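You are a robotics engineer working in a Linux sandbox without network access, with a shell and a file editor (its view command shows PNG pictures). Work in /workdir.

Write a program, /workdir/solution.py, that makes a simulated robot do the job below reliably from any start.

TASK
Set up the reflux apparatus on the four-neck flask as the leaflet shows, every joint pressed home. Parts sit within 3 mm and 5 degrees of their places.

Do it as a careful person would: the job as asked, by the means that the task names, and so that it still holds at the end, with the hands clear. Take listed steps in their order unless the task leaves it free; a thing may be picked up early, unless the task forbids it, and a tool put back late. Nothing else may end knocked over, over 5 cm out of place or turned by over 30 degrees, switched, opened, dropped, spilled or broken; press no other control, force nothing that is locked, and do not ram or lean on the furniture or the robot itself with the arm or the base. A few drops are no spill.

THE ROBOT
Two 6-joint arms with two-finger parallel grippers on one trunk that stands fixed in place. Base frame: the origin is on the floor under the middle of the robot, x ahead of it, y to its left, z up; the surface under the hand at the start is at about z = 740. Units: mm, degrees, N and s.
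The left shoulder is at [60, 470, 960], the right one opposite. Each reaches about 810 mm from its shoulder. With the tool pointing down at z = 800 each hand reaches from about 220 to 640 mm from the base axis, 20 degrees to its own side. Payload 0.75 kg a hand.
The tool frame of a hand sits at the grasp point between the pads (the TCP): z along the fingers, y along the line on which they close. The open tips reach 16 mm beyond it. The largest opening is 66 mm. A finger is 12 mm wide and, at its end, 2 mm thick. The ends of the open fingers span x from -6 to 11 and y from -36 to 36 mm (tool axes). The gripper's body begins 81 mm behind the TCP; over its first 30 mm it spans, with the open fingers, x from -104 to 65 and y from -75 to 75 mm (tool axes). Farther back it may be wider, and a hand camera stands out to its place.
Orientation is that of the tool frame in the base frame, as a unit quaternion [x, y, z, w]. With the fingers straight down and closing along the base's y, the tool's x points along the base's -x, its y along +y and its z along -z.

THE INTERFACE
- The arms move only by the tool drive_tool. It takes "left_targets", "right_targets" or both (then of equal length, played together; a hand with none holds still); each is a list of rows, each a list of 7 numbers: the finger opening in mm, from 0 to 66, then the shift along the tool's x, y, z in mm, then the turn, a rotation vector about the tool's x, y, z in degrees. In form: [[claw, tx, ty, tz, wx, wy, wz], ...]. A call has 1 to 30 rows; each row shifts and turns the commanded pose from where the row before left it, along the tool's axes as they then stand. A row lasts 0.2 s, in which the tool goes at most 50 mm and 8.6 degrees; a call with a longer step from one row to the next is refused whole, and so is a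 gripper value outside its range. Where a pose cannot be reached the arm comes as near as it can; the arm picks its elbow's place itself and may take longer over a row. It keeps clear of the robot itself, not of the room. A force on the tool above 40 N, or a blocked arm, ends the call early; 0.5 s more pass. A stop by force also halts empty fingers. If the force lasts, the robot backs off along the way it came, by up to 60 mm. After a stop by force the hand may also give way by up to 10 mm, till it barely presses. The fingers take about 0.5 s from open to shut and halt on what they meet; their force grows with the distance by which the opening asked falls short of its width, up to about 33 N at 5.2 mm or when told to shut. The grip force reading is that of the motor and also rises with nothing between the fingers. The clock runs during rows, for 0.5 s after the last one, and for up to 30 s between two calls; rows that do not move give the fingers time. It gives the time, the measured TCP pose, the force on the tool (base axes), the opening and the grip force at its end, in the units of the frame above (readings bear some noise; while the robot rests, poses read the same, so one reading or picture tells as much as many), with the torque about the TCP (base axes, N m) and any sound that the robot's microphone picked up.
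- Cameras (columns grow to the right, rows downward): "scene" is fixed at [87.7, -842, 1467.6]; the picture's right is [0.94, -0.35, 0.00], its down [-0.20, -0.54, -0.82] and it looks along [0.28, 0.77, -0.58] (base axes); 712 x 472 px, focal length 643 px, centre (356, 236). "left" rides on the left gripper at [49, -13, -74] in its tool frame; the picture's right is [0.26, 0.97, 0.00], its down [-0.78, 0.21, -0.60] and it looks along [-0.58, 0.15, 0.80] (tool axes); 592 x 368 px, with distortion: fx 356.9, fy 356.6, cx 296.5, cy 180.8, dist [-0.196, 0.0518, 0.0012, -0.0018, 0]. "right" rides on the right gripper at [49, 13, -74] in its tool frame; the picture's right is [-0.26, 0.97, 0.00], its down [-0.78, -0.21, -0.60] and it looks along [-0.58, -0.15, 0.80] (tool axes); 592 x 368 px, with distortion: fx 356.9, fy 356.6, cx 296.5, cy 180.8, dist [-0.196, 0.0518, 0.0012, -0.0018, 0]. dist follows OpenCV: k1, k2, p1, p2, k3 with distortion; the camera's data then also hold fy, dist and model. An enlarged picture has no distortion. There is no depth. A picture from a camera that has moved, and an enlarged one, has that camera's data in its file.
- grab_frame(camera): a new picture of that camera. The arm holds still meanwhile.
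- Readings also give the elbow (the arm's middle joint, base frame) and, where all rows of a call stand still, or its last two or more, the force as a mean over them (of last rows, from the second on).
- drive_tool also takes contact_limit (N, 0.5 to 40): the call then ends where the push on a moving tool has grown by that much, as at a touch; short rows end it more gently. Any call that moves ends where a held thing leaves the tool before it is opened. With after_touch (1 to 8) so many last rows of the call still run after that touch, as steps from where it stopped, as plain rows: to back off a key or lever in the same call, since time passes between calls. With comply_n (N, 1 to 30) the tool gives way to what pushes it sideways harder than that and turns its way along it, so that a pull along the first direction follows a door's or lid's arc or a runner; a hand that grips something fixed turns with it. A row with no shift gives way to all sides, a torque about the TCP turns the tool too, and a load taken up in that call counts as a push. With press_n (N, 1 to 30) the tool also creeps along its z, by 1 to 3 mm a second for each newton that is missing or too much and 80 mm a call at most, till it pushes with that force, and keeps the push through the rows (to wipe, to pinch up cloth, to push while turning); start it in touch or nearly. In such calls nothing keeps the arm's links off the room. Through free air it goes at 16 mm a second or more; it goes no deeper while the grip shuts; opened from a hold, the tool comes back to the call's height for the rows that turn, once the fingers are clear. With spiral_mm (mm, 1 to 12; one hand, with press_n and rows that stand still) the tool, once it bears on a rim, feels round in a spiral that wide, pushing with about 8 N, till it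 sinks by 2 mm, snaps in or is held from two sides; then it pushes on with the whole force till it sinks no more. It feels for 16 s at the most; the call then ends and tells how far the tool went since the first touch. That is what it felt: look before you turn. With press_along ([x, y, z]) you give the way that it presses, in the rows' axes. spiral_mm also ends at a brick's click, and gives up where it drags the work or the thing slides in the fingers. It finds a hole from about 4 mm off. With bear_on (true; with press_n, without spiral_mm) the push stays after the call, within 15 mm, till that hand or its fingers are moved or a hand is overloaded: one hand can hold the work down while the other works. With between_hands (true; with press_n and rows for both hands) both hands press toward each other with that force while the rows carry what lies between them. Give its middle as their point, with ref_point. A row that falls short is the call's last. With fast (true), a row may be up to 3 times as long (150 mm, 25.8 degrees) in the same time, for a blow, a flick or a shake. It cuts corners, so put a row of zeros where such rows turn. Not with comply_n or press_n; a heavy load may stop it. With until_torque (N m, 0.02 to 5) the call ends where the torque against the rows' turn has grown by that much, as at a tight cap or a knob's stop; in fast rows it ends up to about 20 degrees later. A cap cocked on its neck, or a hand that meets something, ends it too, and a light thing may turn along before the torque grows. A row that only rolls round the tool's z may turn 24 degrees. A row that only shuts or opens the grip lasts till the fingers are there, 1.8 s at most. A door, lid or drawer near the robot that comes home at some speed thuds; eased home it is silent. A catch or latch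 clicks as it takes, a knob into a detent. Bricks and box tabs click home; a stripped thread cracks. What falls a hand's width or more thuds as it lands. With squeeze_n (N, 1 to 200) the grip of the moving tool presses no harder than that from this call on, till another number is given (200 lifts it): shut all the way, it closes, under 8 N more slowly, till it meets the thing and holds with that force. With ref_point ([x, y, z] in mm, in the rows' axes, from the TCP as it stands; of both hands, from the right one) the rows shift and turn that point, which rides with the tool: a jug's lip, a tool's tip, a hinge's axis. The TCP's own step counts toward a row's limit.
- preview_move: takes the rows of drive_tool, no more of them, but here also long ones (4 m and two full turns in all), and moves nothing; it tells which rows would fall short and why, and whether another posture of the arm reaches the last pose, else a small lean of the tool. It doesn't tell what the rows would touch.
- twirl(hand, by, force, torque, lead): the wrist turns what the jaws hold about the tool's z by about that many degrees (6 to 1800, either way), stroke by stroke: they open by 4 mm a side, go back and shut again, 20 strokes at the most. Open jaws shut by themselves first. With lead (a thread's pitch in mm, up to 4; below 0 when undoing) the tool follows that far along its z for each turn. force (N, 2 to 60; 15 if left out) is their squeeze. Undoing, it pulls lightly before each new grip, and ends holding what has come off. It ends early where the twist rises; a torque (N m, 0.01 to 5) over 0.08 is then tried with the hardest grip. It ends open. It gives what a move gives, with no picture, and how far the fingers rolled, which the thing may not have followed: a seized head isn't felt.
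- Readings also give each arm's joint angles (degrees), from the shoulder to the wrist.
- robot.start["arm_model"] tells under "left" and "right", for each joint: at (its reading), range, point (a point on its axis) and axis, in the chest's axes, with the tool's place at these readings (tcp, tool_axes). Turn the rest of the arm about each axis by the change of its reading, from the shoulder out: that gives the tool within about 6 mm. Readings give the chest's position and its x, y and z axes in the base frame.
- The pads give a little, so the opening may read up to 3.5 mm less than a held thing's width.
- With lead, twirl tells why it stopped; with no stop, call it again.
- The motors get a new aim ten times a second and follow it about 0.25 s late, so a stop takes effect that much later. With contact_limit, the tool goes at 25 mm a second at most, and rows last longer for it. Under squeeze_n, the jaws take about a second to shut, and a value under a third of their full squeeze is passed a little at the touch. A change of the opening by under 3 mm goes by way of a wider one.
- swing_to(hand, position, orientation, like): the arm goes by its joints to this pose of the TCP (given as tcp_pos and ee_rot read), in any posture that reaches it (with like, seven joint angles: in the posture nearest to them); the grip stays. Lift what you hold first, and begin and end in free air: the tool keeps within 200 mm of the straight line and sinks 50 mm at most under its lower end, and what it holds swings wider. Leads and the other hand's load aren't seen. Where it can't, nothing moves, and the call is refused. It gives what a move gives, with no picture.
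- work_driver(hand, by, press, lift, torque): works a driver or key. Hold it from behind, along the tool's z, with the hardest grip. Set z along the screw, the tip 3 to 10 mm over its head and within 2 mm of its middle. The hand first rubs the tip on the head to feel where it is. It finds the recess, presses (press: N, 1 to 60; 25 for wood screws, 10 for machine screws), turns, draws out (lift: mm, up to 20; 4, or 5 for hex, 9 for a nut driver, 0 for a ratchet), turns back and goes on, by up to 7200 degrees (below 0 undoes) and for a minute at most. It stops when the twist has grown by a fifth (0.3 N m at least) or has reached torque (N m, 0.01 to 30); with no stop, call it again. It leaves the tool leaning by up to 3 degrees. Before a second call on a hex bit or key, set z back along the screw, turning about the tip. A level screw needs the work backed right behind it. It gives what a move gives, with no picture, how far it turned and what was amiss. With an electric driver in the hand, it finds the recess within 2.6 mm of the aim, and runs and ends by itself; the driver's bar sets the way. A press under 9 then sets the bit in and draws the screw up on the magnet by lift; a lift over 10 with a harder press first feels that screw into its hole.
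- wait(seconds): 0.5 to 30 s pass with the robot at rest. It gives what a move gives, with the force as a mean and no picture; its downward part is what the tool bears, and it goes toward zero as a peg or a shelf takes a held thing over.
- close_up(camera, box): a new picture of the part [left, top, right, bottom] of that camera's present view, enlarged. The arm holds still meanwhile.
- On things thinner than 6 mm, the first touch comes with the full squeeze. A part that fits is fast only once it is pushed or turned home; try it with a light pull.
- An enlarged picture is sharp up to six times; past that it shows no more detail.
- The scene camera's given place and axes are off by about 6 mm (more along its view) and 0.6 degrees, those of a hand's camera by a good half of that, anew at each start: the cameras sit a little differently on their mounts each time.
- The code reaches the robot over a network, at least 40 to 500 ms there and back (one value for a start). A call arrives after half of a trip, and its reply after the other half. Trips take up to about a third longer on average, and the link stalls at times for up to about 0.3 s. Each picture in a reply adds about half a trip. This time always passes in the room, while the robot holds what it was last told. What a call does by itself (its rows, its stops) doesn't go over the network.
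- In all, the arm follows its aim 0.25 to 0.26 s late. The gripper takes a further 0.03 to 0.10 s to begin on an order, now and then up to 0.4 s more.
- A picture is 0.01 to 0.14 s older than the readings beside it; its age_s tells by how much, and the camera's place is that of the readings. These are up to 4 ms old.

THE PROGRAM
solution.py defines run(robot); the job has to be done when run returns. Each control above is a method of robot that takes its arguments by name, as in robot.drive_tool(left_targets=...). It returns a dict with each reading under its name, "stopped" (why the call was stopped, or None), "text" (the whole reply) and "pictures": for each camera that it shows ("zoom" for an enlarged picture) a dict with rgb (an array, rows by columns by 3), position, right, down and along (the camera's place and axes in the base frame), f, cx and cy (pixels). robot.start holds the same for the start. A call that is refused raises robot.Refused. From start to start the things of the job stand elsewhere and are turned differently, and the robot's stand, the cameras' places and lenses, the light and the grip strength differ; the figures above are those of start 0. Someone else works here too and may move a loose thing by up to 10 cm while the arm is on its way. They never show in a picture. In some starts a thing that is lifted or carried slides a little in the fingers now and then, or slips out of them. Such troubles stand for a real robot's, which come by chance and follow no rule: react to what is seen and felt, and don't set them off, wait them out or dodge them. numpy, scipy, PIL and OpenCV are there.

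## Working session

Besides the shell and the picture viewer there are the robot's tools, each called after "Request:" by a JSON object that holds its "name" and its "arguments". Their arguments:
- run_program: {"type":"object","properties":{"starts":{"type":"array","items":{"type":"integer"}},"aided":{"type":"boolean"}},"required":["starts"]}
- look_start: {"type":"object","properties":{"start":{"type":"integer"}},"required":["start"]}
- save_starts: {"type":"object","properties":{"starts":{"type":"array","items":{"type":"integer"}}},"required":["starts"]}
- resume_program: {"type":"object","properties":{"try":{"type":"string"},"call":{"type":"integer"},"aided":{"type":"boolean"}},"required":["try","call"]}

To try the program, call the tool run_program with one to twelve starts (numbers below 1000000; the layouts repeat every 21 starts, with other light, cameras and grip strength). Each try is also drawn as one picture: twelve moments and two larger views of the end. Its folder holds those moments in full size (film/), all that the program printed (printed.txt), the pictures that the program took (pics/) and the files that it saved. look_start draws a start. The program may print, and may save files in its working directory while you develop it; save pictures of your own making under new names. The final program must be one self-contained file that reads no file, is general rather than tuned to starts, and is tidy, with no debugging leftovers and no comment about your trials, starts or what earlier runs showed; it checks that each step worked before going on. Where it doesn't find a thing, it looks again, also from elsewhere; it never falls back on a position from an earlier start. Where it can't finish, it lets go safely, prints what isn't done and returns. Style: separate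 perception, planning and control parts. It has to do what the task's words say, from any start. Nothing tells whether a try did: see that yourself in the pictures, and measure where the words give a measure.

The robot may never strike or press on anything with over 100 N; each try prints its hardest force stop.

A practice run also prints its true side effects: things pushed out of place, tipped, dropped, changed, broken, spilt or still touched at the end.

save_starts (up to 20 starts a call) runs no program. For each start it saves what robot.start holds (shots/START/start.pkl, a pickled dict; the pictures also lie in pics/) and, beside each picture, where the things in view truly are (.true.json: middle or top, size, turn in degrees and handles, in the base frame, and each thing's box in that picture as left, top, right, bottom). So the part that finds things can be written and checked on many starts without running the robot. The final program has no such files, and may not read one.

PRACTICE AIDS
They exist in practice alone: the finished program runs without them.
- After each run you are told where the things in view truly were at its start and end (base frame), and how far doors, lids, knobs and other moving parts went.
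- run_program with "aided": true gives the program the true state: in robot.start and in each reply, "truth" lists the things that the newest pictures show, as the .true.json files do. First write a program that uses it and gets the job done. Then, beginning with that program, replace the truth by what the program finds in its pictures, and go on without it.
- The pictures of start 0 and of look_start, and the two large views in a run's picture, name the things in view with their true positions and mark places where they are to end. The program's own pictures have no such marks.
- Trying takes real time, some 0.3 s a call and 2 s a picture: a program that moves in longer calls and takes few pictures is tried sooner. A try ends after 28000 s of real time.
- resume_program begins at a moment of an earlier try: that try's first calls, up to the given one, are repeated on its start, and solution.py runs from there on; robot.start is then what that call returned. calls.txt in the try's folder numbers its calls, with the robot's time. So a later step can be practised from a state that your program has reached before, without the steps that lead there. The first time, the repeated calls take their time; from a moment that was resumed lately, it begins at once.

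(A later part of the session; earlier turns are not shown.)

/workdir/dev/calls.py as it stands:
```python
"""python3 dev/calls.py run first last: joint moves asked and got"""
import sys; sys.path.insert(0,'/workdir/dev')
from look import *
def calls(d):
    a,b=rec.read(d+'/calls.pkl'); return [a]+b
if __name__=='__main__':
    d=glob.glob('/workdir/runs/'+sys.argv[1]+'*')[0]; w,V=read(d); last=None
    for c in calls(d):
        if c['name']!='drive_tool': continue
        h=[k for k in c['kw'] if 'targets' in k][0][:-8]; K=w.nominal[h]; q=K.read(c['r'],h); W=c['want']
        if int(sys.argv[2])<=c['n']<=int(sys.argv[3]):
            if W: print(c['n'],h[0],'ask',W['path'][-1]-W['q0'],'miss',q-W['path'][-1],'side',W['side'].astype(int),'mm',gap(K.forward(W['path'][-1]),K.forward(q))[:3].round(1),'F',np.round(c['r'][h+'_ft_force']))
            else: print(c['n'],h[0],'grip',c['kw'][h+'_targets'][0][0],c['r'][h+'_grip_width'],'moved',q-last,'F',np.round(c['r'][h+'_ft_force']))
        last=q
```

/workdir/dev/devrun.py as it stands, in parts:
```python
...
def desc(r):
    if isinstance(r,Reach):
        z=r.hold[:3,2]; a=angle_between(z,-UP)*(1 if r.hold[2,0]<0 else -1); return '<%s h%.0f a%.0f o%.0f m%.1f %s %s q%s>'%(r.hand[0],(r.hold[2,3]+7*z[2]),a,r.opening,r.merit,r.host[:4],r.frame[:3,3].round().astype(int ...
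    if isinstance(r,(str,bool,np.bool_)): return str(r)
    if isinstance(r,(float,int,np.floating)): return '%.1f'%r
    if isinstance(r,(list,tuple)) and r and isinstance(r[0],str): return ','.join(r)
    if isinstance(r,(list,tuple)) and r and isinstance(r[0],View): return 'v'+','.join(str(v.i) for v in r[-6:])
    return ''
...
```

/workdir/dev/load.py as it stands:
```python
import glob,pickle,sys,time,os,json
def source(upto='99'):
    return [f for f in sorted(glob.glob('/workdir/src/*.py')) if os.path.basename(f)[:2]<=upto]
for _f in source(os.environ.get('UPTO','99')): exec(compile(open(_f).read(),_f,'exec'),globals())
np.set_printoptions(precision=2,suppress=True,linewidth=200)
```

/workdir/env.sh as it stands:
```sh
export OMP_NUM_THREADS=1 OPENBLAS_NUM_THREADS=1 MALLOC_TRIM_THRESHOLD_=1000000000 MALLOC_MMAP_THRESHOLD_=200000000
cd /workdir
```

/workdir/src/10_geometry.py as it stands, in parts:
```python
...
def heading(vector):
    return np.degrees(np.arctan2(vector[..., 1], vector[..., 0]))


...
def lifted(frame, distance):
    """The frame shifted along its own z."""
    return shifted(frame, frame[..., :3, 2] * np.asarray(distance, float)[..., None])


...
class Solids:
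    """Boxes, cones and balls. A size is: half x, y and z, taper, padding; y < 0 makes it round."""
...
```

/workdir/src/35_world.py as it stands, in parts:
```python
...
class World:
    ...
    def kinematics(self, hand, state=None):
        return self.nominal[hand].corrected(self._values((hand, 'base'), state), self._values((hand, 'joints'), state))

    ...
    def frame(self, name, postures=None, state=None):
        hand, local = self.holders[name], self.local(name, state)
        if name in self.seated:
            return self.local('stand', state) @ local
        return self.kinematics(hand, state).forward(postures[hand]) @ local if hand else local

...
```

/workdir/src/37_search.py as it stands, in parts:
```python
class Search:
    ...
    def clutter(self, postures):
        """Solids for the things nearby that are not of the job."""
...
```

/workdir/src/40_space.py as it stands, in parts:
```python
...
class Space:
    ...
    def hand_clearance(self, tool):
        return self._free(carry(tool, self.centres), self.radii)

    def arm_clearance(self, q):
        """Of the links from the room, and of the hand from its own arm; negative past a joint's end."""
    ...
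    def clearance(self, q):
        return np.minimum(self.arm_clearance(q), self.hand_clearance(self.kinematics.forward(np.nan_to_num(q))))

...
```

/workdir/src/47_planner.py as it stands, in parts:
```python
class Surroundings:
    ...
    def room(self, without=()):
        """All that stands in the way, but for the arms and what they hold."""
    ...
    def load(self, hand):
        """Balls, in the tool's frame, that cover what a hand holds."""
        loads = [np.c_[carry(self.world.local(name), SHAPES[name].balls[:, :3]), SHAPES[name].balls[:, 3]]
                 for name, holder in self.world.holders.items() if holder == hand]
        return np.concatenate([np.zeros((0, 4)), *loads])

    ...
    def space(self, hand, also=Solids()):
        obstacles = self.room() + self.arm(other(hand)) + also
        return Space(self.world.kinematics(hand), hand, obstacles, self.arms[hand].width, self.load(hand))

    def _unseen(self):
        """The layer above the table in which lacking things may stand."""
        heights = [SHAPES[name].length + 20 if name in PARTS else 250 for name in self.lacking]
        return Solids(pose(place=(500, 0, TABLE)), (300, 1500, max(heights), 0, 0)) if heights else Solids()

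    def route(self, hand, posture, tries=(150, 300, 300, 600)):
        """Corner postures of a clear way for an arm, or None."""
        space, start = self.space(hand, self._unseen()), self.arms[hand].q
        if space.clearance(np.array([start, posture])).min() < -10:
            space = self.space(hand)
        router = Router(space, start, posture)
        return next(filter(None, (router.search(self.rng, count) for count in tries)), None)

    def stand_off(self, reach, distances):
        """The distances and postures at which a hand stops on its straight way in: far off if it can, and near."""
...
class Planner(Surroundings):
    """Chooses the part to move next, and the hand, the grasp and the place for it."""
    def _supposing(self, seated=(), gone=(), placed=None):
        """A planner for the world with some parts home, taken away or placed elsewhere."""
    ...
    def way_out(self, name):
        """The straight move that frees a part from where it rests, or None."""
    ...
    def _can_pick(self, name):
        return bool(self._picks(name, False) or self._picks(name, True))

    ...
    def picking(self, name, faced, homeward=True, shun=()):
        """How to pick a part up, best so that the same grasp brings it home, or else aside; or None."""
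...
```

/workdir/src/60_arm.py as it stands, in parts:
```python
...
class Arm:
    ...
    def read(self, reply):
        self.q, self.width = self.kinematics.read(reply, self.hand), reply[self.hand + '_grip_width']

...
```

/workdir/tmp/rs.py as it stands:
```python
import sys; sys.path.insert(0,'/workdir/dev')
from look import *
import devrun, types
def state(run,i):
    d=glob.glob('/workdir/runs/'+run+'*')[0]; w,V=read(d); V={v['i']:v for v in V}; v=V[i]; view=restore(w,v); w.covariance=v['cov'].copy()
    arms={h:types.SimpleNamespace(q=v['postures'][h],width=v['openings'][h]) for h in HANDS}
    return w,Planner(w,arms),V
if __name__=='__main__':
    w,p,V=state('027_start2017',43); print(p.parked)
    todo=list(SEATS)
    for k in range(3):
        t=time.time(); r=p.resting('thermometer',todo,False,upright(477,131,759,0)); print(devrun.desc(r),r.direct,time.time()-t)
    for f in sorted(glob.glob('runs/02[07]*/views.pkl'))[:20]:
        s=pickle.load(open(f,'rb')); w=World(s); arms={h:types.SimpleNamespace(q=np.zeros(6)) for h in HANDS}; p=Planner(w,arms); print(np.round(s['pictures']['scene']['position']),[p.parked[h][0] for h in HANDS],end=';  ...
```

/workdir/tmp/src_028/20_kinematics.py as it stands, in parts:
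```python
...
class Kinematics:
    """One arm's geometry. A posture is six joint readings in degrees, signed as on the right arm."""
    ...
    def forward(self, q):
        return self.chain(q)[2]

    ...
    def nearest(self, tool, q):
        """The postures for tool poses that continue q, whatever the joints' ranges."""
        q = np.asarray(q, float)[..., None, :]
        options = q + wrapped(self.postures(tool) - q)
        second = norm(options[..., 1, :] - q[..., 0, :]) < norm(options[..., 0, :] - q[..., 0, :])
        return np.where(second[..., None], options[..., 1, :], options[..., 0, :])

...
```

Request:
{"name": "run_program", "arguments": {"starts": [2035,2038,2039,2046,2048,2049,2050,2052,2053,2055], "aided": true}}

```text
start 2035: the program ran to its end; ended at 875 s after 389 calls; force stops 0; side effects: none; picture: runs/029_start2035/film.png
truly, at the start (base frame, mm): red septum middle [302.0, 41.0, 761.0], turned 87.0 degrees; thermometer adapter middle [298.0, -132.0, 785.0], turned -48.0 degrees; dropping funnel middle [581.0, 263.0, 830.0], turned 46.0 degrees; bulb condenser middle [361.0, -7.0, 846.0], turned -113.0 degrees; yellow thermometer middle [446.0, 249.0, 861.0], turned -104.0 degrees; green stopper middle [380.0, -239.0, 778.0], turned -48.0 degrees; drying tube middle [400.0, -108.0, 753.0], turned -25.0 degrees; glassware holder middle [362.0, -192.0, 759.0], turned -118.0 degrees; glassware holder middle [446.0, 249.0, 782.0], turned -104.0 degrees; leaflet middle [622.0, -57.0, 873.0], turned -90.0 degrees; scrap tray middle [315.0, 495.0, 754.0], turned -90.0 degrees
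truly, at the end (base frame, mm): red septum middle [353.0, 50.0, 880.0], turned 58.0 degrees; thermometer adapter middle [400.0, 0.0, 887.0], turned -64.0 degrees; dropping funnel middle [396.0, 129.0, 942.0], turned -89.0 degrees; bulb condenser middle [410.0, 50.0, 961.0], turned -90.0 degrees; yellow thermometer middle [400.0, 2.0, 882.0], turned -122.0 degrees; green stopper middle [400.0, 168.0, 1019.0], turned 13.0 degrees; drying tube middle [400.0, 50.0, 1072.0], turned -65.0 degrees; white liner middle [415.0, -590.0, 785.0], turned -90.0 degrees; scrap tray middle [315.0, 495.0, 754.0], turned -90.0 degrees; filter hood middle [450.0, 590.0, 784.0], turned -90.0 degrees; liner lid middle [325.0, -590.0, 747.0], turned -90.0 degrees; clamp knob middle [300.0, 630.0, 754.0], turned -90.0 degrees; clogged cartridge middle [470.0, 480.0, 770.0], turned -90.0 degrees; red gasket middle [300.0, -710.0, 769.0], turned -90.0 degrees; reactor head middle [410.0, -710.0, 781.0], turned -90.0 degrees; parts board middle [365.0, -710.0, 755.0], turned -90.0 degrees
The adapter is home.
Going over it again: things near the septum may have moved.
The septum is home.
The condenser is home.
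The funnel is home.
The drying tube is home.
The stopper is home.
The thermometer is home.
The apparatus is set up.

start 2038: the program ran to its end; ended at 1065 s after 488 calls; force stops 0; side effects: none; picture: runs/029_start2038/film.png
truly, at the start (base frame, mm): red septum middle [292.0, -115.0, 761.0], turned 5.0 degrees; thermometer adapter middle [272.0, -14.0, 769.0], turned -37.0 degrees; dropping funnel middle [440.0, 72.0, 830.0], turned -136.0 degrees; bulb condenser middle [394.0, 177.0, 834.0], turned 174.0 degrees; yellow thermometer middle [477.0, 128.0, 861.0], turned -82.0 degrees; green stopper middle [489.0, -15.0, 774.0], turned 7.0 degrees; drying tube middle [433.0, -296.0, 783.0], turned 10.0 degrees; glassware holder middle [377.0, -237.0, 759.0], turned -94.0 degrees; glassware holder middle [477.0, 128.0, 782.0], turned -82.0 degrees; leaflet middle [626.0, -170.0, 873.0], turned -91.0 degrees
truly, at the end (base frame, mm): red septum middle [353.0, -50.0, 880.0], turned 29.0 degrees; thermometer adapter middle [400.0, -100.0, 887.0], turned -78.0 degrees; dropping funnel middle [396.0, 28.0, 942.0], turned -90.0 degrees; bulb condenser middle [410.0, -50.0, 961.0], turned -91.0 degrees; yellow thermometer middle [400.0, -98.0, 882.0], turned -97.0 degrees; green stopper middle [400.0, 68.0, 1019.0], turned -15.0 degrees; white liner middle [415.0, -690.0, 785.0], turned -90.0 degrees; liner lid middle [325.0, -690.0, 747.0], turned -90.0 degrees; red gasket middle [300.0, -810.0, 769.0], turned -90.0 degrees; glassware holder middle [377.0, -237.0, 759.0], turned -94.0 degrees; reactor head middle [410.0, -810.0, 781.0], turned -90.0 degrees; parts board middle [365.0, -810.0, 755.0], turned -90.0 degrees
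The adapter is home.
The septum is home.
The condenser is home.
Going over it again: the views of the funnel do not agree.
The funnel is home.
Going over it again: the drying tube has shifted in the fingers.
The drying tube is home.
The stopper is home.
Going over it again: the right arm was stopped: stopped in row 12 (right hand): the held thing left the tool; the commanded pose is now the measured one.
The thermometer is home.
The apparatus is set up.

start 2039: the program ran to its end; ended at 579 s after 142 calls; force stops 0; side effects: none; picture: runs/029_start2039/film.png
truly, at the start (base frame, mm): red septum middle [370.0, -130.0, 761.0], turned 121.0 degrees; thermometer adapter middle [563.0, -371.0, 751.0], turned -168.0 degrees; dropping funnel middle [431.0, -189.0, 830.0], turned -78.0 degrees; bulb condenser middle [616.0, 137.0, 834.0], turned 127.0 degrees; green stopper middle [504.0, -181.0, 762.0], turned 63.0 degrees; drying tube middle [294.0, -335.0, 783.0], turned -18.0 degrees; filter base middle [460.0, 580.0, 817.0], turned -90.0 degrees; pressure plate middle [350.0, 690.0, 751.0], turned -90.0 degrees; clamp knob middle [350.0, 480.0, 754.0], turned -90.0 degrees; filter hood middle [500.0, 440.0, 784.0], turned -90.0 degrees; leaflet middle [689.0, 580.0, 873.0], turned -90.0 degrees; glassware holder middle [440.0, -312.0, 759.0], turned -77.0 degrees; scrap tray middle [365.0, 345.0, 754.0], turned -90.0 degrees; clogged cartridge middle [520.0, 330.0, 770.0], turned -90.0 degrees
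truly, at the end (base frame, mm): red septum middle [370.0, -130.0, 761.0], turned 121.0 degrees; thermometer adapter middle [563.0, -371.0, 751.0], turned -168.0 degrees; dropping funnel middle [431.0, -189.0, 830.0], turned -78.0 degrees; bulb condenser middle [616.0, 137.0, 834.0], turned 127.0 degrees; yellow thermometer middle [476.0, 132.0, 861.0], turned -65.0 degrees; green stopper middle [504.0, -181.0, 762.0], turned 63.0 degrees; drying tube middle [294.0, -335.0, 783.0], turned -18.0 degrees; clamp knob middle [350.0, 480.0, 754.0], turned -90.0 degrees; filter base middle [460.0, 580.0, 817.0], turned -90.0 degrees; filter hood middle [500.0, 440.0, 784.0], turned -90.0 degrees; pressure plate middle [350.0, 690.0, 751.0], turned -90.0 degrees; scrap tray middle [365.0, 345.0, 754.0], turned -90.0 degrees; clogged cartridge middle [520.0, 330.0, 770.0], turned -90.0 degrees
Going over it again: no hand gets at the adapter.
Going over it again: no hand gets at the adapter.
Going over it again: no hand gets at the adapter.
Going over it again: no hand gets at the adapter.
Going over it again: no hand gets at the adapter.
Going over it again: no hand gets at the adapter.
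Going over it again: no hand gets at the adapter.
Going over it again: no hand gets at the adapter.
Going over it again: no hand gets at the adapter.
Going over it again: no hand gets at the adapter.
Going over it again: no hand gets at the adapter.
Going over it again: no hand gets at the adapter.
Going over it again: no hand gets at the adapter.
Not done: adapter, septum, condenser, funnel, drying tube, stopper, thermometer

start 2046: the program ran to its end; ended at 664 s after 366 calls; force stops 0; side effects: none; picture: runs/029_start2046/film.png
truly, at the start (base frame, mm): red septum middle [352.0, 18.0, 761.0], turned 93.0 degrees; thermometer adapter middle [398.0, -134.0, 785.0], turned -31.0 degrees; dropping funnel middle [585.0, 300.0, 830.0], turned -76.0 degrees; bulb condenser middle [332.0, -62.0, 834.0], turned 137.0 degrees; yellow thermometer middle [528.0, 244.0, 861.0], turned -95.0 degrees; green stopper middle [445.0, 88.0, 762.0], turned 79.0 degrees; drying tube middle [419.0, -276.0, 783.0], turned 129.0 degrees; pressure plate middle [350.0, 790.0, 751.0], turned -90.0 degrees; glassware holder middle [438.0, -164.0, 759.0], turned -92.0 degrees; filter base middle [460.0, 680.0, 817.0], turned -90.0 degrees; clamp knob middle [350.0, 580.0, 754.0], turned -90.0 degrees; filter hood middle [500.0, 540.0, 784.0], turned -90.0 degrees
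truly, at the end (base frame, mm): red septum middle [403.0, 0.0, 880.0], turned 71.0 degrees; thermometer adapter middle [450.0, -50.0, 887.0], turned -42.0 degrees; dropping funnel middle [446.0, 79.0, 942.0], turned -90.0 degrees; bulb condenser middle [460.0, 0.0, 961.0], turned -89.0 degrees; yellow thermometer middle [450.0, -48.0, 882.0], turned -149.0 degrees; green stopper middle [450.0, 118.0, 1019.0], turned 108.0 degrees; drying tube middle [450.0, 0.0, 1072.0], turned 116.0 degrees; liner lid middle [375.0, -640.0, 747.0], turned -90.0 degrees; white liner middle [465.0, -640.0, 785.0], turned -90.0 degrees; red gasket middle [350.0, -760.0, 769.0], turned -90.0 degrees; scrap tray middle [365.0, 445.0, 754.0], turned -90.0 degrees; parts board middle [415.0, -760.0, 755.0], turned -90.0 degrees; reactor head middle [460.0, -760.0, 781.0], turned -90.0 degrees
The adapter is home.
The septum is home.
The condenser is home.
The funnel is home.
The drying tube is home.
The stopper is home.
Going over it again: the thermometer caught on its way in.
The thermometer is home.
The apparatus is set up.

start 2048: the program ran to its end; ended at 699 s after 365 calls; force stops 0; side effects: none; picture: runs/029_start2048/film.png
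truly, at the start (base frame, mm): red septum middle [319.0, -197.0, 761.0], turned -96.0 degrees; thermometer adapter middle [296.0, -390.0, 751.0], turned -2.0 degrees; dropping funnel middle [317.0, -10.0, 830.0], turned 106.0 degrees; bulb condenser middle [591.0, 161.0, 834.0], turned -108.0 degrees; yellow thermometer middle [394.0, 126.0, 861.0], turned -106.0 degrees; green stopper middle [476.0, -14.0, 762.0], turned 151.0 degrees; drying tube middle [360.0, -124.0, 783.0], turned -145.0 degrees; glassware holder middle [388.0, -314.0, 759.0], turned -92.0 degrees; glassware holder middle [394.0, 126.0, 782.0], turned -106.0 degrees; leaflet middle [674.0, -158.0, 873.0], turned -91.0 degrees; scrap tray middle [365.0, 345.0, 754.0], turned -90.0 degrees
truly, at the end (base frame, mm): red septum middle [403.0, -100.0, 880.0], turned -71.0 degrees; thermometer adapter middle [450.0, -150.0, 887.0], turned 105.0 degrees; dropping funnel middle [447.0, -22.0, 942.0], turned -89.0 degrees; bulb condenser middle [460.0, -100.0, 961.0], turned -91.0 degrees; yellow thermometer middle [450.0, -148.0, 882.0], turned -158.0 degrees; green stopper middle [450.0, 18.0, 1019.0], turned 135.0 degrees; drying tube middle [450.0, -100.0, 1072.0], turned -109.0 degrees; clamp knob middle [350.0, 480.0, 754.0], turned -90.0 degrees; filter base middle [460.0, 580.0, 817.0], turned -90.0 degrees; filter hood middle [500.0, 440.0, 784.0], turned -90.0 degrees; scrap tray middle [365.0, 345.0, 754.0], turned -90.0 degrees; glassware holder middle [388.0, -314.0, 759.0], turned -92.0 degrees; liner lid middle [375.0, -740.0, 747.0], turned -90.0 degrees; white liner middle [465.0, -740.0, 785.0], turned -90.0 degrees; clogged cartridge middle [520.0, 330.0, 770.0], turned -90.0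 degrees
Going over it again: things near the adapter may have moved.
The adapter is home.
The septum is home.
The condenser is home.
The funnel is home.
The drying tube is home.
The stopper is home.
The thermometer is home.
The apparatus is set up.

start 2049: the program ran to its end; ended at 772 s after 376 calls; force stops 0; side effects: none; picture: runs/029_start2049/film.png
truly, at the start (base frame, mm): red septum middle [455.0, -51.0, 761.0], turned -32.0 degrees; thermometer adapter middle [541.0, -24.0, 769.0], turned -14.0 degrees; dropping funnel middle [327.0, -90.0, 830.0], turned -71.0 degrees; bulb condenser middle [324.0, 123.0, 834.0], turned -117.0 degrees; yellow thermometer middle [435.0, 74.0, 861.0], turned -78.0 degrees; green stopper middle [401.0, -39.0, 762.0], turned 96.0 degrees; drying tube middle [407.0, -277.0, 783.0], turned -30.0 degrees; glassware holder middle [430.0, -350.0, 759.0], turned -90.0 degrees; glassware holder middle [435.0, 74.0, 782.0], turned -78.0 degrees; leaflet middle [679.0, -237.0, 873.0], turned -90.0 degrees; scrap tray middle [365.0, 295.0, 754.0], turned -90.0 degrees; clogged cartridge middle [520.0, 280.0, 770.0], turned -90.0 degrees
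truly, at the end (base frame, mm): red septum middle [403.0, -150.0, 880.0], turned -72.0 degrees; thermometer adapter middle [450.0, -200.0, 887.0], turned -60.0 degrees; dropping funnel middle [447.0, -72.0, 942.0], turned -91.0 degrees; bulb condenser middle [460.0, -150.0, 961.0], turned -90.0 degrees; yellow thermometer middle [450.0, -198.0, 882.0], turned -115.0 degrees; green stopper middle [450.0, -32.0, 1019.0], turned 117.0 degrees; drying tube middle [450.0, -150.0, 1072.0], turned 7.0 degrees; clamp knob middle [350.0, 430.0, 754.0], turned -90.0 degrees; filter base middle [460.0, 530.0, 817.0], turned -90.0 degrees; pressure plate middle [350.0, 640.0, 751.0], turned -90.0 degrees; filter hood middle [500.0, 390.0, 784.0], turned -90.0 degrees; liner lid middle [375.0, -790.0, 747.0], turned -90.0 degrees; scrap tray middle [365.0, 295.0, 754.0], turned -90.0 degrees; white liner middle [465.0, -790.0, 785.0], turned -90.0 degrees; red gasket middle [350.0, -910.0, 769.0], turned -90.0 degrees; clogged cartridge middle [520.0, 280.0, 770.0], turned -90.0 degrees
The adapter is home.
Going over it again: the right arm finds no free way.
Going over it again: the right arm finds no free way.
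Going over it again: the right arm finds no free way.
Going over it again: the right arm finds no free way.
The septum is home.
The condenser is home.
The funnel is home.
Going over it again: the views of the drying tube do not agree.
Going over it again: the views of the drying tube do not agree.
The drying tube is home.
The stopper is home.
The thermometer is home.
The apparatus is set up.

start 2050: the program ran to its end; ended at 831 s after 399 calls; force stops 0; side effects: none; picture: runs/029_start2050/film.png
truly, at the start (base frame, mm): red septum middle [281.0, -120.0, 761.0], turned -165.0 degrees; thermometer adapter middle [466.0, -129.0, 781.0], turned 148.0 degrees; dropping funnel middle [395.0, 86.0, 830.0], turned 147.0 degrees; bulb condenser middle [512.0, 148.0, 834.0], turned -148.0 degrees; yellow thermometer middle [364.0, 152.0, 861.0], turned -101.0 degrees; green stopper middle [277.0, -370.0, 762.0], turned -85.0 degrees; drying tube middle [511.0, -301.0, 754.0], turned 145.0 degrees; glassware holder middle [364.0, 152.0, 782.0], turned -101.0 degrees; glassware holder middle [373.0, -238.0, 759.0], turned -104.0 degrees; leaflet middle [639.0, -182.0, 873.0], turned -91.0 degrees; scrap tray middle [315.0, 345.0, 754.0], turned -90.0 degrees
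truly, at the end (base frame, mm): red septum middle [353.0, -100.0, 880.0], turned -141.0 degrees; thermometer adapter middle [400.0, -150.0, 887.0], turned 166.0 degrees; dropping funnel middle [396.0, -22.0, 942.0], turned -90.0 degrees; bulb condenser middle [410.0, -100.0, 961.0], turned -89.0 degrees; yellow thermometer middle [400.0, -148.0, 882.0], turned -159.0 degrees; green stopper middle [400.0, 18.0, 1019.0], turned -113.0 degrees; drying tube middle [400.0, -100.0, 1072.0], turned -51.0 degrees; clamp knob middle [300.0, 480.0, 754.0], turned -90.0 degrees; filter hood middle [450.0, 440.0, 784.0], turned -90.0 degrees; filter base middle [410.0, 580.0, 817.0], turned -90.0 degrees; liner lid middle [325.0, -740.0, 747.0], turned -90.0 degrees; white liner middle [415.0, -740.0, 785.0], turned -90.0 degrees; scrap tray middle [315.0, 345.0, 754.0], turned -90.0 degrees; pressure plate middle [300.0, 690.0, 751.0], turned -90.0 degrees; red gasket middle [300.0, -860.0, 769.0], turned -90.0 degrees; clogged cartridge middle [470.0, 330.0, 770.0], turned -90.0 degrees
Going over it again: things near the adapter may have moved.
The adapter is home.
The septum is home.
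The condenser is home.
The funnel is home.
The drying tube is home.
Going over it again: no hand gets at the stopper.
The stopper is home.
The thermometer is home.
The apparatus is set up.

start 2052: the program ran to its end; ended at 5 s after 1 calls; force stops 0; side effects: none; picture: runs/029_start2052/film.png
truly, at the start (base frame, mm): red septum middle [298.0, -205.0, 761.0], turned -34.0 degrees; thermometer adapter middle [306.0, 55.0, 769.0], turned 53.0 degrees; dropping funnel middle [563.0, 365.0, 830.0], turned -162.0 degrees; bulb condenser middle [316.0, 202.0, 834.0], turned -148.0 degrees; yellow thermometer middle [544.0, 303.0, 861.0], turned -97.0 degrees; green stopper middle [451.0, 5.0, 762.0], turned 144.0 degrees; drying tube middle [459.0, 219.0, 754.0], turned 2.0 degrees; glassware holder middle [405.0, -71.0, 759.0], turned -73.0 degrees
truly, at the end (base frame, mm): red septum middle [298.0, -205.0, 761.0], turned -34.0 degrees; thermometer adapter middle [306.0, 55.0, 769.0], turned 53.0 degrees; dropping funnel middle [563.0, 365.0, 830.0], turned -162.0 degrees; bulb condenser middle [316.0, 202.0, 834.0], turned -148.0 degrees; yellow thermometer middle [544.0, 303.0, 861.0], turned -97.0 degrees; green stopper middle [451.0, 5.0, 762.0], turned 144.0 degrees; drying tube middle [459.0, 219.0, 754.0], turned 2.0 degrees; glassware holder middle [405.0, -71.0, 759.0], turned -73.0 degrees
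Going over it again: the right arm finds no free way.
Going over it again: the right arm finds no free way.
Going over it again: the right arm finds no free way.
Going over it again: the right arm finds no free way.
Going over it again: the right arm finds no free way.
Going over it again: the right arm finds no free way.
Going over it again: the right arm finds no free way.
Going over it again: the right arm finds no free way.
Going over it again: the right arm finds no free way.
Going over it again: the right arm finds no free way.
Going over it again: the right arm finds no free way.
Going over it again: the right arm finds no free way.
Going over it again: the right arm finds no free way.
Going over it again: the right arm finds no free way.
Going over it again: the right arm finds no free way.
Going over it again: the right arm finds no free way.
Going over it again: the right arm finds no free way.
Going over it again: the right arm finds no free way.
Not done: adapter, septum, condenser, funnel, drying tube, stopper, thermometer

start 2053: the program ran to its end; ended at 861 s after 413 calls; force stops 0; side effects: none; picture: runs/029_start2053/film.png
truly, at the start (base frame, mm): red septum middle [290.0, -56.0, 761.0], turned 93.0 degrees; thermometer adapter middle [379.0, -373.0, 769.0], turned 12.0 degrees; dropping funnel middle [519.0, -1.0, 830.0], turned 122.0 degrees; bulb condenser middle [306.0, 125.0, 834.0], turned -154.0 degrees; yellow thermometer middle [443.0, 138.0, 861.0], turned -67.0 degrees; green stopper middle [494.0, -164.0, 774.0], turned -160.0 degrees; drying tube middle [342.0, -171.0, 783.0], turned -5.0 degrees; glassware holder middle [430.0, -300.0, 759.0], turned -90.0 degrees; glassware holder middle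 [443.0, 138.0, 782.0], turned -67.0 degrees; scrap tray middle [365.0, 345.0, 754.0], turned -90.0 degrees; leaflet middle [688.0, -194.0, 873.0], turned -93.0 degrees; clogged cartridge middle [520.0, 330.0, 770.0], turned -90.0 degrees
truly, at the end (base frame, mm): red septum middle [403.0, -100.0, 880.0], turned 103.0 degrees; thermometer adapter middle [450.0, -150.0, 887.0], turned 7.0 degrees; dropping funnel middle [447.0, -22.0, 942.0], turned -91.0 degrees; bulb condenser middle [460.0, -99.0, 961.0], turned -84.0 degrees; yellow thermometer middle [450.0, -148.0, 882.0], turned -121.0 degrees; green stopper middle [450.0, 18.0, 1019.0], turned 154.0 degrees; drying tube middle [450.0, -100.0, 1072.0], turned -17.0 degrees; clamp knob middle [350.0, 480.0, 754.0], turned -90.0 degrees; filter base middle [460.0, 580.0, 817.0], turned -90.0 degrees; filter hood middle [500.0, 440.0, 784.0], turned -90.0 degrees; scrap tray middle [365.0, 345.0, 754.0], turned -90.0 degrees; liner lid middle [375.0, -740.0, 747.0], turned -90.0 degrees; white liner middle [465.0, -740.0, 785.0], turned -90.0 degrees; glassware holder middle [430.0, -300.0, 759.0], turned -90.0 degrees; clogged cartridge middle [520.0, 330.0, 770.0], turned -90.0 degrees; leaflet middle [689.0, 580.0, 873.0], turned -90.0 degrees
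The adapter is home.
The septum is home.
The condenser is home.
Going over it again: things near the funnel may have moved.
Going over it again: things near the funnel may have moved.
The funnel is home.
The drying tube is home.
The stopper is home.
The thermometer is home.
The apparatus is set up.

start 2055: the program ran to its end; ended at 803 s after 395 calls; force stops 0; side effects: none; picture: runs/029_start2055/film.png
truly, at the start (base frame, mm): red septum middle [521.0, -248.0, 762.0], turned 50.0 degrees; thermometer adapter middle [343.0, -125.0, 769.0], turned 49.0 degrees; dropping funnel middle [401.0, 271.0, 846.0], turned -74.0 degrees; bulb condenser middle [503.0, -177.0, 775.0], turned -101.0 degrees; yellow thermometer middle [441.0, 225.0, 861.0], turned -109.0 degrees; green stopper middle [376.0, -31.0, 762.0], turned -118.0 degrees; drying tube middle [393.0, 86.0, 783.0], turned -131.0 degrees; glassware holder middle [441.0, 225.0, 782.0], turned -109.0 degrees; glassware holder middle [390.0, -235.0, 759.0], turned -82.0 degrees; scrap tray middle [365.0, 445.0, 754.0], turned -90.0 degrees
truly, at the end (base frame, mm): red septum middle [403.0, 0.0, 880.0], turned 89.0 degrees; thermometer adapter middle [450.0, -50.0, 887.0], turned 22.0 degrees; dropping funnel middle [446.0, 79.0, 942.0], turned -92.0 degrees; bulb condenser middle [460.0, 0.0, 961.0], turned -89.0 degrees; yellow thermometer middle [450.0, -48.0, 882.0], turned -94.0 degrees; green stopper middle [450.0, 118.0, 1019.0], turned -89.0 degrees; drying tube middle [450.0, 0.0, 1072.0], turned 180.0 degrees; clamp knob middle [350.0, 580.0, 754.0], turned -90.0 degrees; scrap tray middle [365.0, 445.0, 754.0], turned -90.0 degrees; filter hood middle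 [500.0, 540.0, 784.0], turned -90.0 degrees; filter base middle [460.0, 680.0, 817.0], turned -90.0 degrees; clogged cartridge middle [520.0, 430.0, 770.0], turned -90.0 degrees; pressure plate middle [350.0, 790.0, 751.0], turned -90.0 degrees; glassware holder middle [390.0, -235.0, 759.0], turned -82.0 degrees; glassware holder middle [441.0, 225.0, 782.0], turned -109.0 degrees
The adapter is home.
Going over it again: things near the septum may have moved.
The septum is home.
The condenser is home.
The funnel is home.
The drying tube is home.
The stopper is home.
The thermometer is home.
The apparatus is set up.
```

```bash
cd /workdir && . ./env.sh; cat tmp/d.log; cat > tmp/lg.sh <<'EOF'
sed 's/ gauge.*//' /workdir/runs/$1*/log.txt | cut -c1-${2:-210} | grep -v look_at
EOF
chmod +x tmp/lg.sh; tmp/lg.sh 029_start2039 | head -20; tmp/lg.sh 029_start2052 | head -8; tmp/lg.sh 029_start2053 260 | grep -A18 'pick condenser'; tmp/lg.sh 029_start2049 | grep -B5 -A3 '!!'
```

```text
3957 100
3000 1913 0.581 held 0.81 seated 0.82 inverted 0.76 recall 0.864 median 1.65 p90 4.01 false/pic 6.53
   0    0   0  survey
  25   52   6   take_stock v8,9,10,11,12,13
  25   52  15    lacks ['adapter', 'leaflet'] sept[0, 0, 0] funn[-1, 0, 0] cond[0, 0, 0] stop[0, 0, 0] dryi[0, 0, -1] ther[0, 0, -1]
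  25   52  15   find adapter,septum,condenser,funnel,drying tube,stopper,thermometer,holder,rack,leaflet v8,9,10,11,12,13
  38   97  33    sept[0, 0, 0] adap[0, 0, -1] funn[-1, 0, 0] cond[0, 0, 1] stop[0, 0, 0] dryi[0, 0, 0] ther[0, 1, 0]
  38   97  33   sept[0, 0, 0] adap[0, 0, -1] funn[-1, 0, 0] cond[0, 0, 1] stop[0, 0, 0] dryi[0, 0, 0] ther[0, 1, 0]
  44  112  35   over v22,23,24
  44  112  55   in_the_way None
  44  112  55  find adapter v22,23,24
  47  139  57   adap[0, 0, -1]
  47  139  57  !! no hand gets at the adapter
  51  144  59   over v27,28,29
  51  144  72   in_the_way None
  51  144  72  find adapter v27,28,29
  54  164  74   adap[0, 0, -1]
  54  164  74  !! no hand gets at the adapter
  58  170  75   over v32,33,34
  58  170  91   in_the_way None
  58  170  91  find adapter v32,33,34
  61  192  94   adap[0, 0, -1]
   0    0   0  survey
   1    5   9   !! the right arm finds no free way
   1    5   9  survey
   1    5  18   !! the right arm finds no free way
   1    5  18  survey
   1    5  25   !! the right arm finds no free way
   1    5  25  survey
   1    5  31   !! the right arm finds no free way
 107  207  57  pick condenser <l h98 a-55 o60 m19.0 stan [297, 138, 741] q[-34, 20, 131, -94, 45, -37]>
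 110  219  57     track condenser True v37 4/4/0 123:0.95; cond[-2, 0, 1]
 112  222  57     track condenser True v38 5/4/0 152:0.89; cond[-1, 0, 1]
 116  228  58    close [ -2.9  -5.  102. ] [ -2.7  -5.  101.8] [ -3.1  -3.4 102.2]
 116  228  58    width 32.6 of 34.0
 119  230  59    track condenser True v39,40 5/2/0 117:0.81; 7/7/0 243:0.81; cond[-1, -1, 1]
 119  230  59  put condenser <l h97 a-55 o60 m8.3 stan [447, -96, 866] q[-65, 44, 57, -130, -42, -64]>
 123  240  61     track condenser True v41,42 4/3/1 114:0.85; 3/2/0 57:0.78; cond[0, -1, 0]
 126  248  63     track condenser True v41,42,43 4/3/1 114:0.78; 3/2/0 60:0.75; 4/0/0 118:0.72; cond[0, -2, 0]
 126  248  63    aim sd 0.48 change [ 1.2 -1.   4.  -0.4 -0.5  1.4]
 142  268  63    # drive_tool None ['heard: snap']
 142  268  63   descend 44:0.9/0.5 39:0.1/0.9 36:0.6/1.0 34:1.2/0.8 31:-2.0/0.9 29:-2.0/0.8 26:0.6/0.8 24:2.1/0.8 19:4.6/1.1 14:4.4/0.8 9:-0.3/0.5 4:4.1/0.7 2:3.7/0.9 0:2.9/0.7 -2:2.6/0.9 -3:2.9/1.3 F [-2.  2.  4.] [-1.  0.  1.]
 151  288  68   over v44,45,46 adap 0.1/0.0 sept 0.2/0.0 cond 0.0/0.0
 151  288  84  pick funnel <l h115 a30 o58 m24.2 stan [512, 0, 740] q[-44, 49, 56, -10, 45, 21]>
 155  316  85     track funnel True v47 2/0/0 106:0.83; funn[-1, 1, 1]
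 157  319  86     track funnel True v48 4/1/0 137:0.79; funn[0, -2, 1]
 157  319  86    !! things near the funnel may have moved
 161  326  90   over v49,50,51 adap 0.1/0.0 sept 0.2/0.1 cond 0.2/0.0
 161  326 106  pick funnel <l h166 a-50 o49 m24.2 stan [513, -1, 740] q[-54, 40, 73, 52, 31, 109]>
  51  128  44    aim sd 0.61 change [ 0.2 -0.4 -0.1  0.2  0.1  0.1]
  63  141  44    # drive_tool None ['heard: snap']
  63  141  44   descend 38:0.8/1.5 33:0.5/0.2 30:-0.0/1.3 28:-0.1/0.8 25:-0.8/0.8 23:-0.9/0.4 20:-0.5/0.4 18:-0.8/0.7 13:0.0/0.3 9:-0.3/0.4 4:-0.6/0.3 2:-0.7/0.6 F [-2.  4. -1.] [-1. -1.  6.]
  72  156  46   over v24,25,26 adap 0.0/0.0
  72  156  47  pick septum <r h40 a20 o51 m17.1 stan [457, -46, 740] q[54, 57, 53, -25, 71, 92]>
  73  160  55    !! the right arm finds no free way
  76  160  57   over v27,28,29 adap 0.1/0.0
  76  160  57  pick septum <r h40 a20 o51 m15.5 stan [457, -46, 740] q[54, 57, 53, -25, 70, 92]>
  76  160  67    !! the right arm finds no free way
  79  160  69   over v30,31,32 adap 0.1/0.0
  79  160  69  pick septum <r h40 a20 o51 m14.0 stan [457, -46, 740] q[54, 57, 53, -25, 70, 92]>
  79  160  78    !! the right arm finds no free way
  82  160  80   over v33,34,35 adap 0.1/0.1
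  82  160  80  pick septum <r h40 a20 o51 m12.5 stan [457, -46, 740] q[54, 57, 53, -25, 70, 92]>
  82  160  90    !! the right arm finds no free way
  85  160  93   over v36,37,38 adap 0.1/0.1
  85  160  93  pick septum <r h40 a20 o51 m11.0 stan [457, -46, 740] q[54, 57, 53, -25, 70, 92]>
  89  231 108     track septum True v39 3/3/0 78:0.86; sept[0, 1, -1]
--
 230  481 153    track drying tube True v70,71 4/2/0 73:0.90; 0/0/0 0:0.50; dryi[0, 0, 3]
 230  481 153  put drying tube <r h58 a19 o52 m8.4 cond [453, -145, 1029] q[43, 19, 60, -10, 85, 21]>
 233  488 155     track drying tube True v72,73 4/1/1 73:0.76; 0/0/0 0:0.50; dryi[-2, 0, 4]
 236  496 157     track drying tube True v72,73,74 4/2/0 76:0.68; 0/0/0 0:0.50; 2/0/0 70:0.68; dryi[0, 0, 0]
 238  500 161     track drying tube False v72,73,74,75 4/1/1 73:0.74; 0/0/0 0:0.50; 2/0/0 68:0.44; 2/0/0 66:0.43; dryi[-1, 0, 3]
 238  500 161    !! the views of the drying tube do not agree
 238  500 161  put drying tube <r h58 a19 o52 m8.6 cond [453, -145, 1029] q[43, 19, 60, -10, 85, 21]>
 242  510 162     track drying tube True v76,77 4/1/1 73:0.80; 0/0/0 0:0.50; dryi[-1, 0, 4]
 244  516 164     track drying tube True v76,77,78 4/2/0 75:0.75; 0/0/0 0:0.50; 2/0/0 68:0.56; dryi[0, 0, 1]
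 246  521 167     track drying tube False v76,77,78,79 4/1/1 73:0.77; 0/0/0 0:0.50; 2/0/0 67:0.36; 2/0/0 69:0.30; dryi[-1, 0, 2]
 246  521 167    !! the views of the drying tube do not agree
 246  521 167  put drying tube <r h58 a19 o52 m8.6 cond [453, -145, 1029] q[43, 19, 60, -10, 85, 21]>
 250  530 169     track drying tube True v80,81 4/1/1 73:0.78; 0/0/0 0:0.50; dryi[-1, 0, 3]
 252  537 172     track drying tube True v80,81,82 4/2/0 74:0.74; 0/0/0 0:0.50; 2/1/0 59:0.59; dryi[0, 0, 1]
```

```bash
cd /workdir && . ./env.sh && cat > tmp/t2.py <<'EOF'
import sys; sys.path.insert(0,'/workdir/tmp')
from rs import *
import load
w,V=read(glob.glob('runs/029_start2052')[0]); v=V[0]
arms={h:types.SimpleNamespace(q=v['postures'][h],width=v['openings'][h]) for h in HANDS}
p=Planner(w,arms); p.lacking=set(SHAPES); print(p.parked,v['postures'])
arms['left'].q=p.parked['left']
sp=p.space('right',p._unseen()); print(sp.clearance(np.array([arms['right'].q,p.parked['right']])),sp.arm_clearance(np.array([arms['right'].q,p.parked['right']])))
a,b=arms['right'].q,p.parked['right']; print(sp.clearance(a+(b-a)*np.linspace(0,1,20)[:,None]))
t=time.time(); print(p.route('right',p.parked['right']),time.time()-t)
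w,p,V=state('029_start2049',26); print(p.parked,p.postures)
EOF
python3 tmp/t2.py; python3 dev/calls.py 029_start2052 0 3; python3 dev/calls.py 029_start2049 64 90
```

```text
{'left': array([-82., -35., 125.,   0.,  70.,   0.]), 'right': array([-10., -35., 125.,   0.,  70.,   0.])} {'left': array([-48.94,  -2.19,  75.33,   0.09, 108.  , -48.8 ]), 'right': array([ 64.16,  47.29,  15.28,   0.07, 118.87,  63.73])}
[-50.  40.] [-50.  40.]
[-50. -50. -50.  40.  40.  40.  40.  40.  40.  40.  40.  40.  40.  40.  40.  40.  40.  40.  40.  40.]
None 6.593379735946655
{'left': array([ 10., -35., 125.,   0.,  70.,   0.]), 'right': array([-45., -35., 125.,   0.,  70.,   0.])} {'left': array([  9.7 , -35.49, 125.44,   0.35,  70.14,  -0.38]), 'right': array([-44.6 , -35.41, 125.04,  -0.38,  70.51,   1.1 ])}
1 l ask [-33.06 -32.81  49.67  -0.09 -38.    48.8 ] miss [ 0.55  0.12 -0.05 -0.54 -0.2   0.49] side [0 0 0 0 0 0] mm [ 0.8 -0.9  0.1] F [ 0. -3.  2.]
64 r grip 0.0 22.7 moved [-0.    0.03 -0.02  0.15  0.09 -0.22] F [-2.  0.  0.]
65 r grip 49.7 49.6 moved [-0.07  0.01  0.01 -0.02 -0.53 -0.19] F [ 1.  1. -1.]
66 r ask [-0.84 -6.75  0.82 -0.95  5.96  0.73] miss [-0.14  0.26  0.07  0.38 -0.38 -0.63] side [0 0 0 0 0 0] mm [ 1.   0.1 -1.7] F [ 6.  2. -1.]
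67 l ask [ 31.42 -32.67  30.7   -3.53  11.83 -21.54] miss [ 0.17  0.54 -0.7  -0.13  0.06  0.37] side [-1  1 -1  1 -1  1] mm [ 3.2 -0.5  0.2] F [ 5. -2.  2.]
68 l ask [ 38.87 -41.13  38.85  -4.26  14.64 -27.13] miss [-0.32 -0.45  0.31  0.34  0.12 -0.4 ] side [ 1 -1  1 -1  1 -1] mm [-2.  -0.6 -0.2] F [3. 1. 2.]
69 r ask [-74.72 -39.86  16.07  -8.74  28.38 -45.24] miss [ 0.4  -0.41  0.04 -0.38  0.51  1.1 ] side [-1 -1  1 -1  1  1] mm [-1.4  2.   0.9] F [ 2. -1.  1.]
73 r grip 66.0 66.0 moved [-0.04 -0.17  0.12  0.02  0.05 -0.05] F [ 2. -1.  1.]
86 r ask [ 76.91  52.   -57.4  -21.53  16.64  56.04] miss [ 0.37 -0.67  1.08  0.07 -0.29 -0.13] side [-1 -1  1 -1  1 -1] mm [-4.1  1.2 -0.6] F [-6. -2. -2.]
87 r ask [ 23.33  37.08 -15.99  -2.56 -11.92  35.21] miss [-0.16  0.59 -1.26 -0.11  0.57  0.15] side [ 1  1 -1 -1  1  1] mm [3.  0.7 0.7] F [-0. -1.  2.]
88 r grip 51.2 51.1 moved [ 0.02  0.16  0.36 -0.07 -0.06 -0.18] F [2. 3. 1.]
90 r ask [-1.    3.74 -1.09 -0.46 -2.14 -0.44] miss [-0.11 -0.32  0.31  0.15 -0.02 -0.2 ] side [ 1  1  1 -1  1 -1] mm [ 0.1 -1.   1.4] F [-4. -7.  2.]
```

```bash
cd /workdir && . ./env.sh && cat > tmp/t2.py <<'EOF'
import sys; sys.path.insert(0,'/workdir/tmp')
from rs import *
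Q=[]
for f in sorted(glob.glob('runs/0[12]*/views.pkl')):
    try: s=pickle.load(open(f,'rb'))
    except Exception: continue
    for h in HANDS: K=Kinematics(s,h); q=K.read(s,h); Q.append([*q,K.room(q)])
Q=np.array(Q); print(len(Q),Q.min(0),Q.max(0),np.sort(Q[:,6])[:10],K.low,K.high)
w,p,V=state('029_start2049',26); p.arms['right'].width=66
r=p.picking('septum',False); print(devrun.desc(r)); st=p.stand_off(r,(130.,100.,75.)); print(st)
sp=p.space('right'); print([ (sp.clearance(q),sp.arm_clearance(q)) for _,q in st])
K=w.kinematics('right')
for back in range(45,260,15):
    q=K.nearest(lifted(r.frame@r.hold,-back),r.posture); print(back,q.round(),sp.arm_clearance(q).round(1),sp.hand_clearance(K.forward(q)).round(1))
EOF
python3 tmp/t2.py
```

```text
70 [-61.92  -9.5   15.28  -0.22  88.73 -61.7   -8.72] [ 64.16  47.29  91.2    0.18 118.87  63.73  37.27] [-8.72 15.49 17.13 17.64 18.   19.76 20.64 20.64 20.64 20.64] [-175. -104.    2. -175. -105. -175.] [175.  70. 178. 175. 126. 175.]
<r h40 a20 o51 m17.1 stan [457, -46, 740] q[54, 57, 53, -25, 71, 92]>
[(45.0, array([ 55.97,  53.05,  52.39, -24.34,  75.41,  92.01]))]
[(np.float64(10.46255874633789), array(40.))]
45 [ 56.  53.  52. -24.  75.  92.] 40.0 10.5
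60 [ 57.  52.  52. -24.  77.  92.] 40.0 5.3
75 [ 57.  51.  51. -24.  79.  92.] 40.0 3.4
90 [ 58.  50.  50. -24.  81.  92.] 40.0 8.6
105 [ 58.  49.  49. -24.  83.  91.] 40.0 10.4
120 [ 59.  49.  47. -24.  85.  91.] 40.0 12.0
135 [ 59.  48.  45. -24.  88.  91.] 40.0 19.0
150 [ 60.  48.  43. -24.  90.  90.] 40.0 29.4
165 [ 60.  48.  41. -24.  93.  90.] 40.0 38.6
180 [ 61.  48.  37. -24.  96.  89.] 40.0 40.0
195 [ 61.  49.  33. -24.  99.  89.] 40.0 40.0
210 [ 62.  50.  28. -24. 103.  88.] -50.0 40.0
225 [ 63.  54.  18. -25. 109.  86.] -50.0 40.0
240 [63. nan nan nan nan nan] -50.0 40.0
255 [64. nan nan nan nan nan] -50.0 40.0
```

```bash
cd /workdir && . ./env.sh && cat > tmp/t3.py <<'EOF'
import sys; sys.path.insert(0,'/workdir/tmp')
from rs import *
w,p,V=state('029_start2039',24)
for n in w.anchors: print(n,w.frame(n)[:3,3].round(),w.frame(n)[:3,2].round(2),heading(w.frame(n)[:3,0]).round())
print(w.clutter.frames[:,:3,3].round(),w.clutter.sizes.round())
print(p.way_out('adapter'),p._can_pick('adapter'))
for g in w.anchors:
    if g not in('adapter','stand'): print(g,p._supposing(gone=[g])._can_pick('adapter'))
w.clutter=Solids(); print('noclutter',p._can_pick('adapter'))
EOF
python3 tmp/t3.py;  python3 dev/look.py 029_start2039 22 25 26 23
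```

```text
stand [450. -96. 740.] [0. 0. 1.] 0.0
septum [ 371. -126.  741.] [-0.01 -0.02  1.  ] -31.0
condenser [625. 148. 741.] [ 0.   -0.01  1.  ] 126.0
funnel [ 434. -184.  741.] [-0.   -0.01  1.  ] 101.0
drying tube [ 294. -331.  740.] [ 0. -0.  1.] -31.0
stopper [ 505. -176.  741.] [-0.01 -0.04  1.  ] -31.0
thermometer [476. 136. 756.] [0. 0. 1.] -31.0
holder [477. 137. 740.] [-0.  0.  1.] -65.0
rack [ 440. -309.  740.] [0. 0. 1.] 103.0
adapter [ 557. -339.  748.] [ 0.22 -0.97  0.08] 5.0
[[358. 355. 755.]
 [367. 342. 755.]
 [366. 352. 755.]
 [424. 332. 755.]
 [351. 346. 755.]
 [375. 335. 755.]
 [406. 340. 755.]
 [389. 333. 755.]
 [520. 337. 765.]
 [527. 341. 755.]
 [525. 336. 795.]
 [478. 407. 827.]
 [521. 312. 778.]
 [527. 411. 755.]
 [476. 348. 830.]
 [529. 444. 755.]
 [491. 388. 801.]] [[88. -1. 15.  0.  0.]
 [88. -1. 15.  0.  0.]
 [88. -1. 15.  0.  0.]
 [88. -1. 15.  0.  0.]
 [88. -1. 15.  0.  0.]
 [88. -1. 15.  0.  0.]
 [88. -1. 15.  0.  0.]
 [88. -1. 15.  0.  0.]
 [42. -1. 25.  0.  0.]
 [42. -1. 15.  0.  0.]
 [42. -1. 55.  0.  0.]
 [42. -1. 87.  0.  0.]
 [42. -1. 38.  0.  0.]
 [42. -1. 15.  0.  0.]
 [42. -1. 90.  0.  0.]
 [42. -1. 15.  0.  0.]
 [42. -1. 61.  0.  0.]]
[ 0.  0. 35.] False
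septum False
condenser False
funnel False
drying tube False
stopper False
thermometer False
holder False
rack False
noclutter False
```

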